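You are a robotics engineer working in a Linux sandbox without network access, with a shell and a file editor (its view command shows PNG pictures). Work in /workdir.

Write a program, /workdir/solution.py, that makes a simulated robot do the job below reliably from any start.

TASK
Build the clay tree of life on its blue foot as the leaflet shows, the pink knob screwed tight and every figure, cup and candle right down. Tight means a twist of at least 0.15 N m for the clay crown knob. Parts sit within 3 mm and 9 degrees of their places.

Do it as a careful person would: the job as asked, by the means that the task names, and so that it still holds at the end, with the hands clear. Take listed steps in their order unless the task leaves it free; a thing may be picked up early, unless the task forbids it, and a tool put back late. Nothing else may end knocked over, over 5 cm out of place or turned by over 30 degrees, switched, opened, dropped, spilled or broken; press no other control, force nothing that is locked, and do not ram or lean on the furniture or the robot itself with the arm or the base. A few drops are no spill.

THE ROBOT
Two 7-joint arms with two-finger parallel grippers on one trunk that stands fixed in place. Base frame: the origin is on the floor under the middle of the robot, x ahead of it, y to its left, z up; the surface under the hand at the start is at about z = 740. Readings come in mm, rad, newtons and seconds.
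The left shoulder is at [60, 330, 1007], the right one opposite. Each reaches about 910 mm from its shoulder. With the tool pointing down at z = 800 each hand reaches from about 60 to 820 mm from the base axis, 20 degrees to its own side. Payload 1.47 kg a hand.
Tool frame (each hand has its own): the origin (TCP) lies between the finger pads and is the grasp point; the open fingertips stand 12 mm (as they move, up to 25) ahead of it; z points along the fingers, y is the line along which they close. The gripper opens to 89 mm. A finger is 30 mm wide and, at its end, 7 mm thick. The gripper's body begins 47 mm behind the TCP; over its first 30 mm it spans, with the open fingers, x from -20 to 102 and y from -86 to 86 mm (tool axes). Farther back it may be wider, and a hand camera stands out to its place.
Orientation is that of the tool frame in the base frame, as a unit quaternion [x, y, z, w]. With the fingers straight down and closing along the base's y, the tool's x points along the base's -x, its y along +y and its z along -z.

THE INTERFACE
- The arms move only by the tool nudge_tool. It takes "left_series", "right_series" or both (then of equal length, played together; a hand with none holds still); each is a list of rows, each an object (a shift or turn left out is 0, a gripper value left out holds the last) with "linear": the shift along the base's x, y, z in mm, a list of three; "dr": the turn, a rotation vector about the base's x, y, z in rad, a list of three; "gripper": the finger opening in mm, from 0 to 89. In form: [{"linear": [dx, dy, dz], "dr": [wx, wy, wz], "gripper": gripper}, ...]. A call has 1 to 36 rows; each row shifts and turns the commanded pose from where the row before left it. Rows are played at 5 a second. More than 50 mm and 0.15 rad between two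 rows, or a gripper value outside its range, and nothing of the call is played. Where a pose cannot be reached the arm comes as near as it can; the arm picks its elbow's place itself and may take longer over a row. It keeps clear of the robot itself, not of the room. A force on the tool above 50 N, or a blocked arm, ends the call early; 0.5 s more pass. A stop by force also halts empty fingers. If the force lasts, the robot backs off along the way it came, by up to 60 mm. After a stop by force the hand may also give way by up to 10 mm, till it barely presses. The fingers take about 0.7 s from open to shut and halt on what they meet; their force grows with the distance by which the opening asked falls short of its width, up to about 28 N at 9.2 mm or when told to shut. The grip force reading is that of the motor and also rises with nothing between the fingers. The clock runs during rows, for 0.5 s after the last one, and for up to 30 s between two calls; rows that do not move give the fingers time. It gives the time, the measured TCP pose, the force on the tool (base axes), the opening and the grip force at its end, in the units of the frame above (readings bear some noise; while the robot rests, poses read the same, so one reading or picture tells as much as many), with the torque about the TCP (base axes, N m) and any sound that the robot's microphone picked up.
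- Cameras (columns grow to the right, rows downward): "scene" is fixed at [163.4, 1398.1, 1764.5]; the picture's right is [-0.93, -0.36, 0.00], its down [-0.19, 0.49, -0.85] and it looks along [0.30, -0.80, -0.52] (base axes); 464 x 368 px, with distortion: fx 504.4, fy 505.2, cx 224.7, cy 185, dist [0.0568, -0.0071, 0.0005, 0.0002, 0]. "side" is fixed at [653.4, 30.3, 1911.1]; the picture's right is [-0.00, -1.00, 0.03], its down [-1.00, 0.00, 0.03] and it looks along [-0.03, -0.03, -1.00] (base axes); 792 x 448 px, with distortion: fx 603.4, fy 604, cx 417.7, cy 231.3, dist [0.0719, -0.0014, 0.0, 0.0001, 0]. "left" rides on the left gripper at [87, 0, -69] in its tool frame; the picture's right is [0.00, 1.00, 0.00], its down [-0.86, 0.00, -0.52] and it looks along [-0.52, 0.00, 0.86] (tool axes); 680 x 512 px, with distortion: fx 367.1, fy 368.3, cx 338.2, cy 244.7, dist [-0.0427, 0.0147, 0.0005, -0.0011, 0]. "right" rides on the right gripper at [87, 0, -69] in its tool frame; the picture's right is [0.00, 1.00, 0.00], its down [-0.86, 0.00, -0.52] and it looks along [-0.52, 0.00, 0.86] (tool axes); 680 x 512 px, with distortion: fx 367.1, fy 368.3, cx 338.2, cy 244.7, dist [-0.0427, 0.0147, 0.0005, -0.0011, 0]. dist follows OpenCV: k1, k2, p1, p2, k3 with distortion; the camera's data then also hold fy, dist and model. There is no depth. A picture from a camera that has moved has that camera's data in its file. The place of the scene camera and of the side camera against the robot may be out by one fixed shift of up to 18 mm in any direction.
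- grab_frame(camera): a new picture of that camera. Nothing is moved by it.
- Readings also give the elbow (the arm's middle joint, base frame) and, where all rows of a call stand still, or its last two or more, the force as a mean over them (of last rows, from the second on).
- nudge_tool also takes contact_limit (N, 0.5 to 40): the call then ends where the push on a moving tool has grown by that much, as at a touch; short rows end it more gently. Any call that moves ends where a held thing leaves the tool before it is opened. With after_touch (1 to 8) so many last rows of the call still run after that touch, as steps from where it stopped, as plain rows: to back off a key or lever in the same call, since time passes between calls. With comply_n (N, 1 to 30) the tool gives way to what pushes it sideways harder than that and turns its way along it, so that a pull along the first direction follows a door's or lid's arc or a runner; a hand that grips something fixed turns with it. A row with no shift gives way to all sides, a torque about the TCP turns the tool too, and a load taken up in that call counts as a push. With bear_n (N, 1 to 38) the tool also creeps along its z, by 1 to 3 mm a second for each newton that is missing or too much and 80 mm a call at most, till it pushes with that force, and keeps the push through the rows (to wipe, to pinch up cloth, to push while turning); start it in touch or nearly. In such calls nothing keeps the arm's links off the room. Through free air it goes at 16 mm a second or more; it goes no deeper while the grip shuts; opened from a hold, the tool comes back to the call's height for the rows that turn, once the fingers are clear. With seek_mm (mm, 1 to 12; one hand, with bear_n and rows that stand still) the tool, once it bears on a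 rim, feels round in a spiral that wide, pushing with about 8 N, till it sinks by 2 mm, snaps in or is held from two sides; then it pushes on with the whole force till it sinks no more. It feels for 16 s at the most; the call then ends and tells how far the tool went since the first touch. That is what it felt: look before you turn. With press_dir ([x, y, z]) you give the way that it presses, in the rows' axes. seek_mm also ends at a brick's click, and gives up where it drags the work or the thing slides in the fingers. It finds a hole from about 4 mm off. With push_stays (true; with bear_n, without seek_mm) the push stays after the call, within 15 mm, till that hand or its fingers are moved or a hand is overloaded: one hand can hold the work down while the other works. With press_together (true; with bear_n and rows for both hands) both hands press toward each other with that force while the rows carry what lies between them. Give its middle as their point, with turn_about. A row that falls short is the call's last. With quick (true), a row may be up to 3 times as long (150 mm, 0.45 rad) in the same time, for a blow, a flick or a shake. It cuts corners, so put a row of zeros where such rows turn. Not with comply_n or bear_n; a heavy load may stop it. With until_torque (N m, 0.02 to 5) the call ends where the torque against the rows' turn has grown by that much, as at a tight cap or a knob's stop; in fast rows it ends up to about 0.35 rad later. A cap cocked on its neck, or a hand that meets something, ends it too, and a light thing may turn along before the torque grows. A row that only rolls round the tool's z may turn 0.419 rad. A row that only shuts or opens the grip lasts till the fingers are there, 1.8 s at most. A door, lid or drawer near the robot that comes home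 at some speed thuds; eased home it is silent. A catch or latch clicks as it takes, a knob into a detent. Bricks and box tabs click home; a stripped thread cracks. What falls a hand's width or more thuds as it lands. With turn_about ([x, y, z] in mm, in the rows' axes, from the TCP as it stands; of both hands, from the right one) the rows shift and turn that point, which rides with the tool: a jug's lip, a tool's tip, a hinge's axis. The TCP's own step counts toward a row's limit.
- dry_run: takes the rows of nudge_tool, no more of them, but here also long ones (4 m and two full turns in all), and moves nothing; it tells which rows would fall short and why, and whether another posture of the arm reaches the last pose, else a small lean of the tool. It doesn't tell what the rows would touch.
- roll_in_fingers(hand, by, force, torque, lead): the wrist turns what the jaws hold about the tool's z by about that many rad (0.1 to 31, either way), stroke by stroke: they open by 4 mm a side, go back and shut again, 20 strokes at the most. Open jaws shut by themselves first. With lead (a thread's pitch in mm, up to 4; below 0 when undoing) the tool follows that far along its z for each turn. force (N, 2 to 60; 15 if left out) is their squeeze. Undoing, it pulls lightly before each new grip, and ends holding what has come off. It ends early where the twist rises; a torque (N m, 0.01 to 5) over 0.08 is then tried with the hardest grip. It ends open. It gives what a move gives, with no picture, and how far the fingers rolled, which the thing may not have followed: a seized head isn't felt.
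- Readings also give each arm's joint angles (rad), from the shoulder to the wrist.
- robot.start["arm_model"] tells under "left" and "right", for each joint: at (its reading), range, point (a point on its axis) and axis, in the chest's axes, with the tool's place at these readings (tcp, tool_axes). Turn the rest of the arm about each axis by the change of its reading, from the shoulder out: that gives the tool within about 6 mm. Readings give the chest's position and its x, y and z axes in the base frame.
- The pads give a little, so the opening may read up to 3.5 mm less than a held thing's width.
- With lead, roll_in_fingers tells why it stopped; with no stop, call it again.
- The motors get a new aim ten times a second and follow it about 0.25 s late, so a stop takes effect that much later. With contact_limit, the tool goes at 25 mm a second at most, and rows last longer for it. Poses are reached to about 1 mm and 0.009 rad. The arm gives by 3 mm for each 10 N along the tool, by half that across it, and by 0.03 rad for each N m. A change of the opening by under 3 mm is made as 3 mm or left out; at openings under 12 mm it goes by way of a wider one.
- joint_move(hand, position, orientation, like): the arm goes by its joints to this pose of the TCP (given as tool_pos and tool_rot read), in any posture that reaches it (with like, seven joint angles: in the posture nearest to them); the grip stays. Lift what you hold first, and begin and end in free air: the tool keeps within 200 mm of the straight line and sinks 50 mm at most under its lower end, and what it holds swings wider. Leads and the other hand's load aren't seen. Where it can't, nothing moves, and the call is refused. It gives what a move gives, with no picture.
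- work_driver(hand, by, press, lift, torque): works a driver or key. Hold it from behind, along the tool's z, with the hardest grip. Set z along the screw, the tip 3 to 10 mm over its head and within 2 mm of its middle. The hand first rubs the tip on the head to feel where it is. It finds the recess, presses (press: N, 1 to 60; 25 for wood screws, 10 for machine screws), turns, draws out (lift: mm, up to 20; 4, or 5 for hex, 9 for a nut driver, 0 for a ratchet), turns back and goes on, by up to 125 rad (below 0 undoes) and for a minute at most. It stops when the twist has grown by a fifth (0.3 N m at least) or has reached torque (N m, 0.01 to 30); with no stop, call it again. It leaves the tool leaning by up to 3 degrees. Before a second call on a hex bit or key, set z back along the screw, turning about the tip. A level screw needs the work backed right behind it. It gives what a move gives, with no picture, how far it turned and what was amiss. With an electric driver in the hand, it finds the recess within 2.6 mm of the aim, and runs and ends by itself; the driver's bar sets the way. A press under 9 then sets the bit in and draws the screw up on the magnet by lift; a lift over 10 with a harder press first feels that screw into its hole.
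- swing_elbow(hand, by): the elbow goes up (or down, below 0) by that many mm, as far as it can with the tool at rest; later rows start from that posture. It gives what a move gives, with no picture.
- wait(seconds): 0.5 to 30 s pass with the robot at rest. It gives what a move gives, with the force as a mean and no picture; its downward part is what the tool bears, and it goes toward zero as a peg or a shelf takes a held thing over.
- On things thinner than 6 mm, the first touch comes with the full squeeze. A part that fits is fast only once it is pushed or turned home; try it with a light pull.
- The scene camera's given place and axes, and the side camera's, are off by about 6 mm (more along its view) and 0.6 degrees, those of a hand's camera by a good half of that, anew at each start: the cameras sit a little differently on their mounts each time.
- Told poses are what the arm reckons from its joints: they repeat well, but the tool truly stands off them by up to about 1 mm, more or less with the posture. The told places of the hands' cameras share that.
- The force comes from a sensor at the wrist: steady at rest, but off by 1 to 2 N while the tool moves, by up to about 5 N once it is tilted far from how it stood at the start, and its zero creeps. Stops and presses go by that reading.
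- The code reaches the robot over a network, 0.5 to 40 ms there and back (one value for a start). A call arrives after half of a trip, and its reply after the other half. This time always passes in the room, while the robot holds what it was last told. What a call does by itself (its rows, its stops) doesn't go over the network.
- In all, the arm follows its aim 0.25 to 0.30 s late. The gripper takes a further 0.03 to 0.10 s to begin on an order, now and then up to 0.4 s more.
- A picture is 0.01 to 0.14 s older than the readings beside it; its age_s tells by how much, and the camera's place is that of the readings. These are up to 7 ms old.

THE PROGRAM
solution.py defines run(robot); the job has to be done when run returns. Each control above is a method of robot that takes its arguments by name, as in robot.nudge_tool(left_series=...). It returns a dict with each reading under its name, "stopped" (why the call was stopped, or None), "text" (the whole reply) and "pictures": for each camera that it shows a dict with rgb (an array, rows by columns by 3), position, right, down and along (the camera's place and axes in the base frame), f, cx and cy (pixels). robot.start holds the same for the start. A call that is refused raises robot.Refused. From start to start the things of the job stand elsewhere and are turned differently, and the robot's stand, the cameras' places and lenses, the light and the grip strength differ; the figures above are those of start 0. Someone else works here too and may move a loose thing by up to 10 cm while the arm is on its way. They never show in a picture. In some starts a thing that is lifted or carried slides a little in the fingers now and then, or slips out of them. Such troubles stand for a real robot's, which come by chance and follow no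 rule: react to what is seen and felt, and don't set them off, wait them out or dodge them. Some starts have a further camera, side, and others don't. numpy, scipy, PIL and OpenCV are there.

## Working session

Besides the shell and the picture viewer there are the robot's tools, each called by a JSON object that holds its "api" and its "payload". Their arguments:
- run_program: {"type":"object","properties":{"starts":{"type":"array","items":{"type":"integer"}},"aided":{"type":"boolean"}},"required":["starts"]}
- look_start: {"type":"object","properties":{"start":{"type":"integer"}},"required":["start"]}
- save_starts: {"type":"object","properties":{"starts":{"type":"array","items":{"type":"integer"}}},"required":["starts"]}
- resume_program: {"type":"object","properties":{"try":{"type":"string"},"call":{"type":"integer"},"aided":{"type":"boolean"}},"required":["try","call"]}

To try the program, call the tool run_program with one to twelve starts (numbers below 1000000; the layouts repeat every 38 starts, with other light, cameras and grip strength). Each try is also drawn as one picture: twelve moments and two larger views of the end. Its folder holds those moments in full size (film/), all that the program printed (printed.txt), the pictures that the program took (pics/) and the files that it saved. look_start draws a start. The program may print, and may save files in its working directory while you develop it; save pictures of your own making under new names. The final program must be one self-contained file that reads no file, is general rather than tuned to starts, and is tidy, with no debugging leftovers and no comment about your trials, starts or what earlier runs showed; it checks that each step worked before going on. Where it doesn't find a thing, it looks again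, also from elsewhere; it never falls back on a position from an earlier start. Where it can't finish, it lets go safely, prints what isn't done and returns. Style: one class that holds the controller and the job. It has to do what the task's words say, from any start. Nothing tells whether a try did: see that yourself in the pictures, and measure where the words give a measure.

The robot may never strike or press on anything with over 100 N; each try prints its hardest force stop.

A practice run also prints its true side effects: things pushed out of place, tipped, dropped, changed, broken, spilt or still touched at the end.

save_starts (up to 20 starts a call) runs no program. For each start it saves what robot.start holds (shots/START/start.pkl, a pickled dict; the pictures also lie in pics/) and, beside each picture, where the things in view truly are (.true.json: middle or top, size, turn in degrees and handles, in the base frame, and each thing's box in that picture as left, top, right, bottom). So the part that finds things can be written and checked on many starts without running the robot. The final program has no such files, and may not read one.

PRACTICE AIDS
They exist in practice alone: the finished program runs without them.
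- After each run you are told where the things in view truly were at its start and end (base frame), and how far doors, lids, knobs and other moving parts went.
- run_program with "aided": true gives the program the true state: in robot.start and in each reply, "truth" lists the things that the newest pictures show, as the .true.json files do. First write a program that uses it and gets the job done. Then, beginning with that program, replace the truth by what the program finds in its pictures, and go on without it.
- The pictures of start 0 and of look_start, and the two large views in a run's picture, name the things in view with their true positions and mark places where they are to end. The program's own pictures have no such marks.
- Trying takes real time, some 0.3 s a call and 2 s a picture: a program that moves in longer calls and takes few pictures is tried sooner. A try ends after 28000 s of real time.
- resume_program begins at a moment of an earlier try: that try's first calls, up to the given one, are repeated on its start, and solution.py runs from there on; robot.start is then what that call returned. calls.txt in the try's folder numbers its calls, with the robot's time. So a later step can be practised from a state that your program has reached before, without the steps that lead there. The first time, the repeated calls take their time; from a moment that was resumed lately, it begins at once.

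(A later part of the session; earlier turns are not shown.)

```bash
cd /workdir && grep -nE "open\(|pickle|imread|imwrite|np\.load|np\.save|truth|aided|import " solution.py | head -40; grep -nE "^class |^def " solution.py | head -100; grep -niE "#.*(start [0-9]|run [0-9]|trial|earlier run|debug|TODO)" solution.py | head
```

```text
8:import collections
9:import contextlib
10:import functools
11:import itertools
12:import time
13:from types import SimpleNamespace as Record
15:import cv2
16:import numpy as np
17:from scipy.spatial import ConvexHull, cKDTree
18:from scipy.spatial.distance import cdist
19:from scipy.spatial.transform import Rotation
27:def pose(position=(0, 0, 0), axes=None):
35:def shift(x=0.0, y=0.0, z=0.0):
39:def spin(vector):
43:def turn(axis, degrees):
47:def unit(vector):
51:def inverse(matrix):
55:def apply(matrix, points):
59:def moved(matrix, step, centre):
65:def rotation_between(start, end):
69:def distance(a, b):
73:def angle(a, b):
78:def heading(vector):
82:def wrap(value, period=360):
86:def aligning(source, target):
91:def blend(start, end, share):
98:def solid(colour, points, at=None):
112:def lathe(profile, sides=24):
119:def egg(radii, rings=7, sides=14):
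124:def slab(outline, near, far):
129:def box(xs, ys, zs):
133:def cast(solids, origin, directions):
210:def barrel_profile(end, belly, height):
215:def barrel(colour, end, belly, height):
219:def bead_shape(colour, end, belly, height):
226:def peg():
230:def socket(bottom, top, at):
234:def foot_shape():
244:def bough_shape(span, top, leafy):
260:def marigold_shape():
269:def bird_shape():
279:def sun_shape():
287:def cup_shape():
292:def candle_shape(colour, length):
296:def leaflet_shape():
301:def finger_reach(width):
306:def rounded(half, back, front, radius, near, far):
319:def finger_places(tool, width):
323:def finger_bodies(tool, width):
327:def skin(solids, spacing):
342:def kind(name, solids, count, key, centre, period=0, tilts=(0,), stem=0.0):
372:def colour_features(rgb):
378:def colour_table():
393:def chances_of(rgb):
398:def straightened(picture):
409:def camera_pose(picture):
414:def wood_gain(rgb):
427:def project(view, points):
432:def rays(view, pixels):
438:def at_height(view, pixel, height):
443:def in_picture(view, pixels, margin=0):
447:def sample(image, pixels):
453:def first_hit(view, bodies, pixels):
466:def outline(view, solids, place, others=(), spacing=2.0):
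499:def find_edges(view, points, normals, colours, reach):
517:def edge_terms(view, solids, place, others, reach, centre, spacing=2.0):
531:def spread_directions(count):
541:def develop(view, rgb):
547:def make_view(picture, place, gain, fingers):
555:def silhouette(view, bodies, grow=0):
565:def pixels_of(view, points):
573:def look_of(sort, direction):
593:def agreement(sort, places, views, ground=-np.inf, others=()):
615:def climb(sort, places, views, ground, moves, scales):
630:def leeway(sizes, frame=np.eye(4)):
636:def fit(sort, place, views, freedom, others=(), reaches=(5, 3, 2, 2), ground=None):
663:def best_views(views, point, count):
670:def claims(view, things):
680:def colour_maps(views, grid, heights, known=()):
695:def level_grid(low, high):
699:def table_outline(views, height):
708:def backdrop(table):
715:def inset(corners, point):
720:def in_field(table, point):
725:def spots(sort, grid, maps, table):
736:def attitudes(sort, tilt):
744:def sight_line(sort, view, point):
757:def resting(sort, attitude, origin, direction, ground):
764:def step_under(point, others):
775:def locate(sort, spot, views, table, others):
808:def remeasure(thing, views, table, others):
820:def absent(thing, views, others):
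826:def shifted(thing, view, others):
832:def swivelled(sort, place, views, others):
840:def fit_held(sort, place, views, tool, lean):
869:def in_sight(lens, points, blockers):
877:def difference(sort, a, b):
886:def merit_of(thing):
890:def centre_of(thing):
894:def bodies_of(things):
898:def overlap(a, b):
908:def credible(thing, table):
916:def detect(views, table, wanted, known=()):
935:def calibrate(shots, things, reaches):
972:def eye_pose(point, azimuth, tilt, span):
977:def arm_model(start, hand):
987:def forward(arm, angles):
998:def unflipped(angles):
1006:def solve(arm, goal, angles):
1021:def posture(arm, goal):
1037:def hull(solids):
```

View /workdir/tmp/a.png

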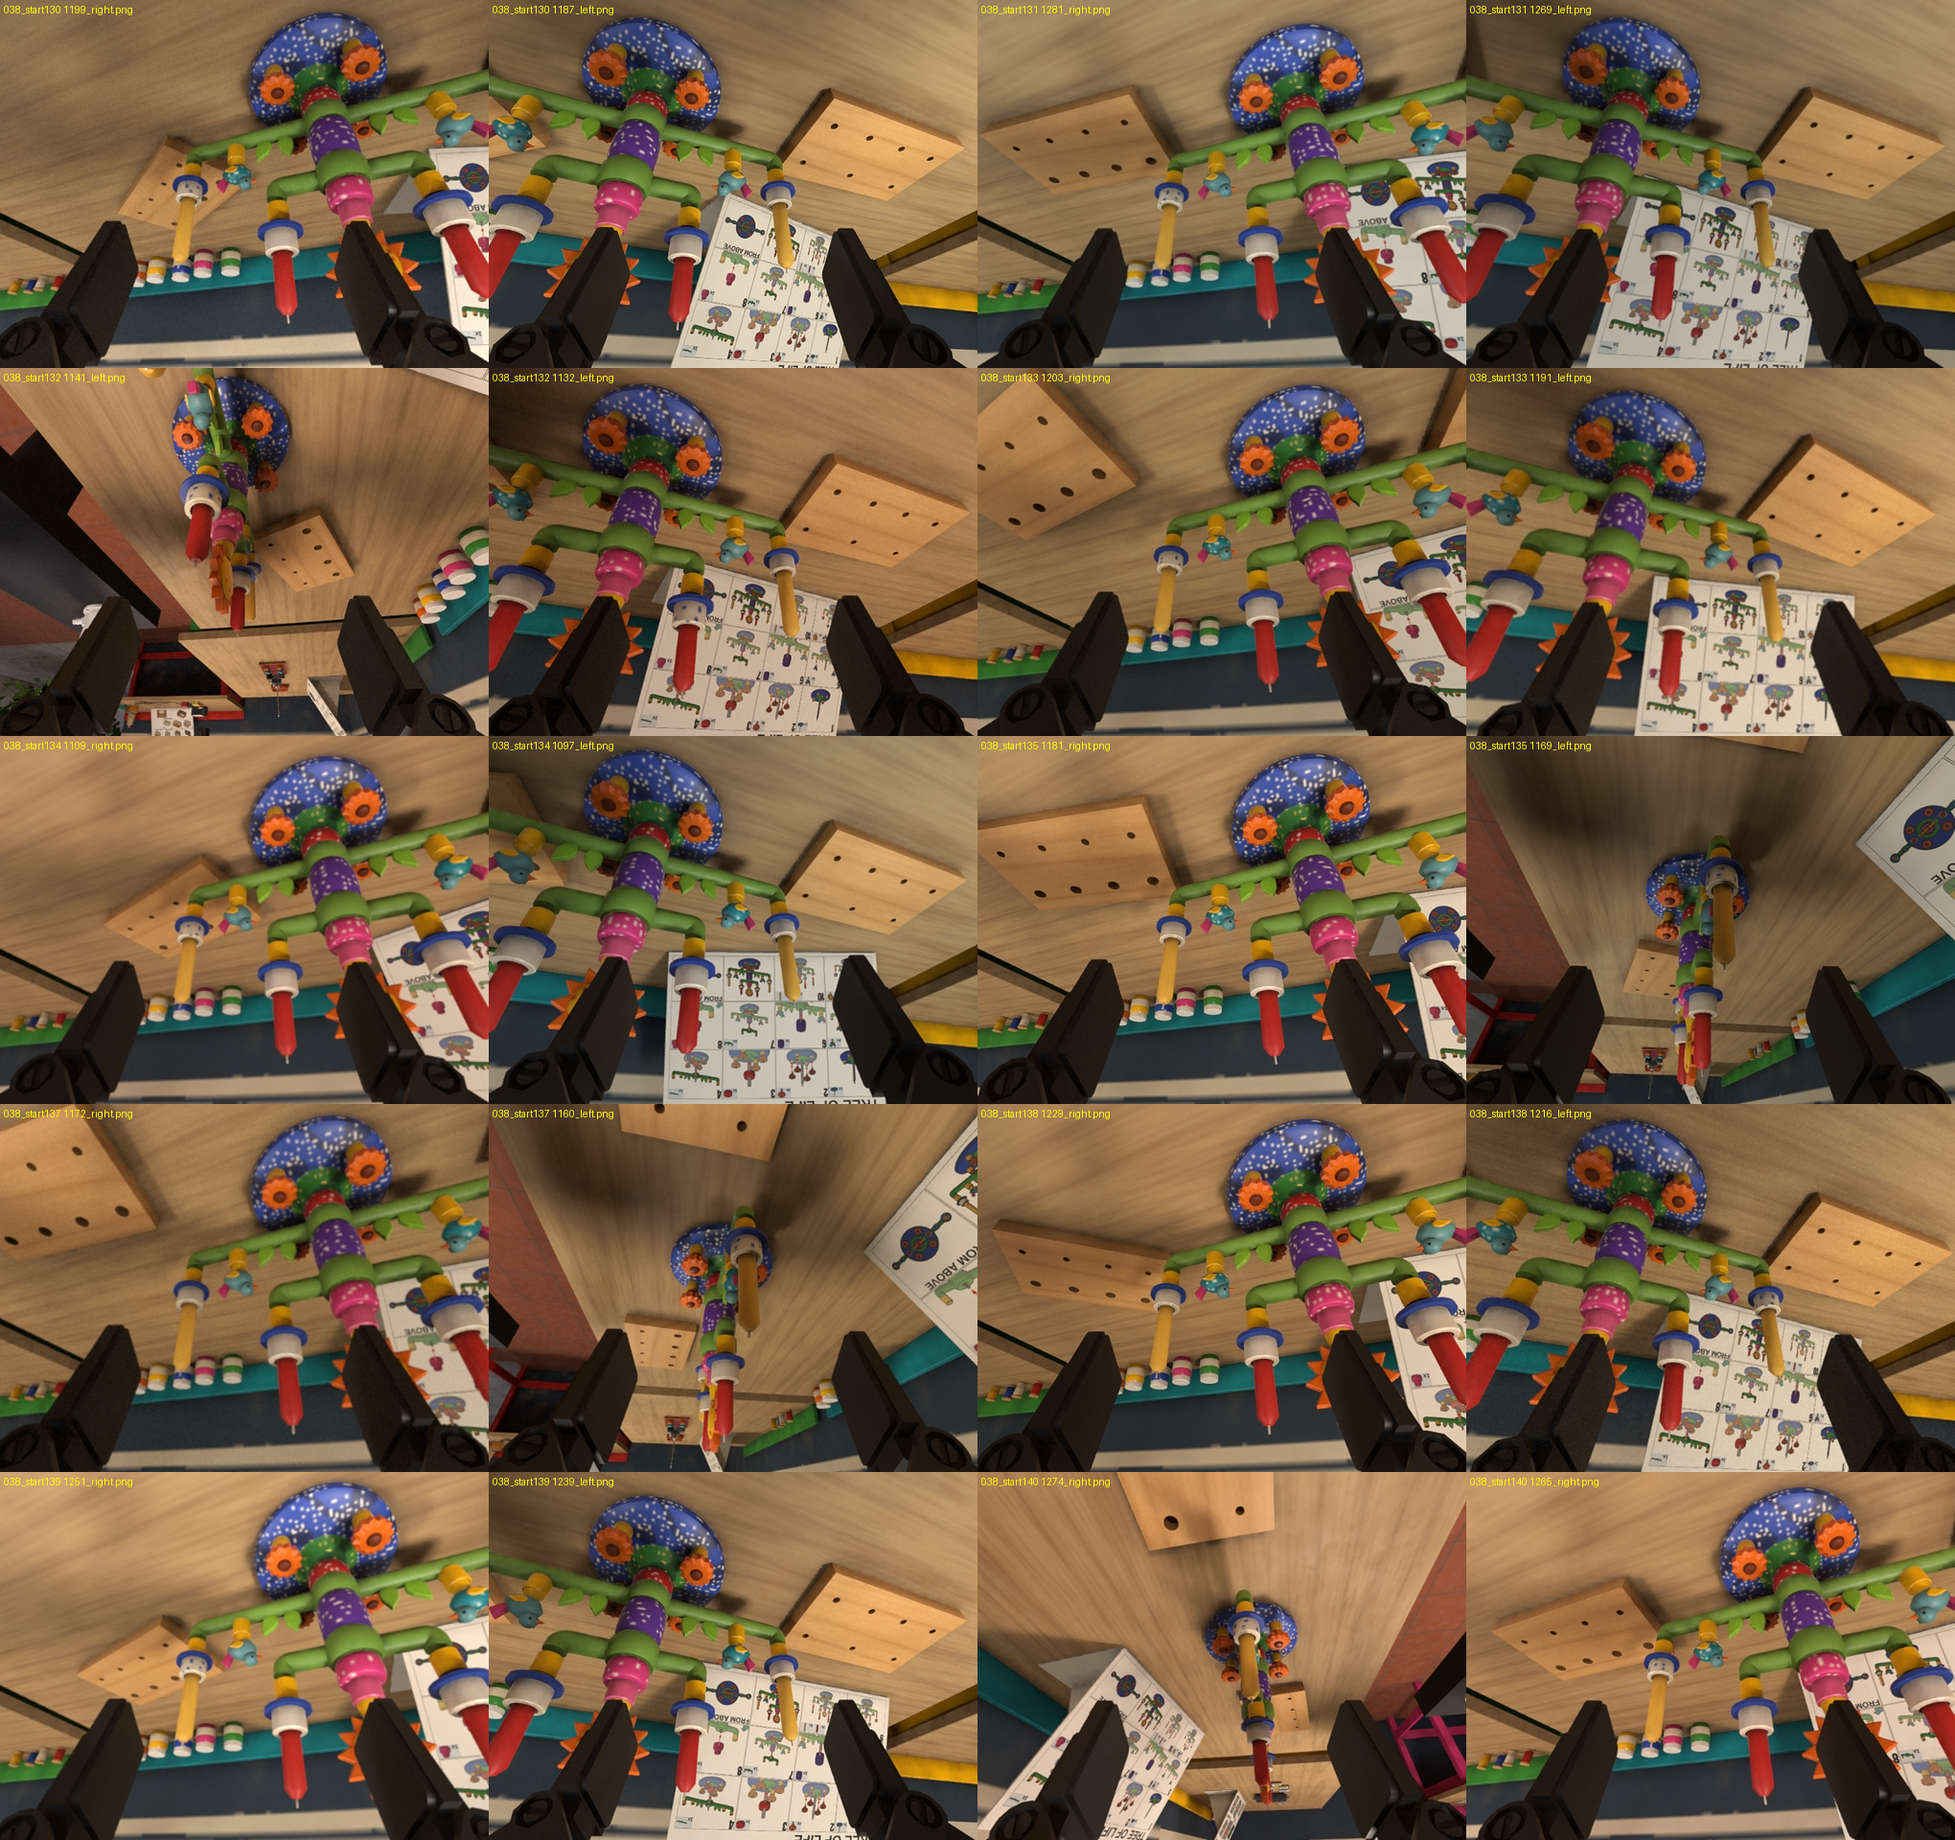

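```bash
cd /workdir && grep -nE "^class |^def run" solution.py; sed -n 1,26p solution.py; tail -30 solution.py
```

```text
1471:class Trouble(Exception):
1483:class TreeBuilder:
2363:def run(robot):
"""Builds the clay tree of life on its foot.

The hand cameras find each part by laying a solid model of it on their pictures. For each seat, in the
leaflet's order, a grip is planned that suits both where the part lies and where it goes; a part that
allows none is first laid down in a better pose. Each part is measured before it is taken, in the fingers
and in its seat, and a step that has not worked is tried again.
"""
import collections
import contextlib
import functools
import itertools
import time
from types import SimpleNamespace as Record

import cv2
import numpy as np
from scipy.spatial import ConvexHull, cKDTree
from scipy.spatial.distance import cdist
from scipy.spatial.transform import Rotation

HANDS = ("left", "right")
X, Y, Z = np.eye(3)


# ---------------------------------------------------------------- poses (4 x 4, mm)

    def work(self):
        """Takes the steps in their order, each again and again till it has worked."""
        tries = collections.Counter()
        while self.to_do() and tries[self.to_do()[0]] < 12:
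            step = self.to_do()[0]
            tries[step] += 1
            self.advance(step)

    def build(self):
        """Does the whole job, draws the hands back and tells what is left undone."""
        try:
            self.survey()
            self.search(np.r_[self.table.corners.mean(0), self.table.height])
            self.plant()
            self.work()
            if not self.to_do():
                self.inspect()
                self.work()
        except Trouble as trouble:
            print(f"Giving up: {trouble}")
        for hand in (*HANDS, *HANDS):
            with contextlib.suppress(Trouble):
                if self.holding(hand):
                    self.put_away(hand)
                self.park(hand)
        print(f"Not done: {', '.join(self.to_do())}" if self.to_do() else "The tree is built.")


def run(robot):
    TreeBuilder(robot).build()
```

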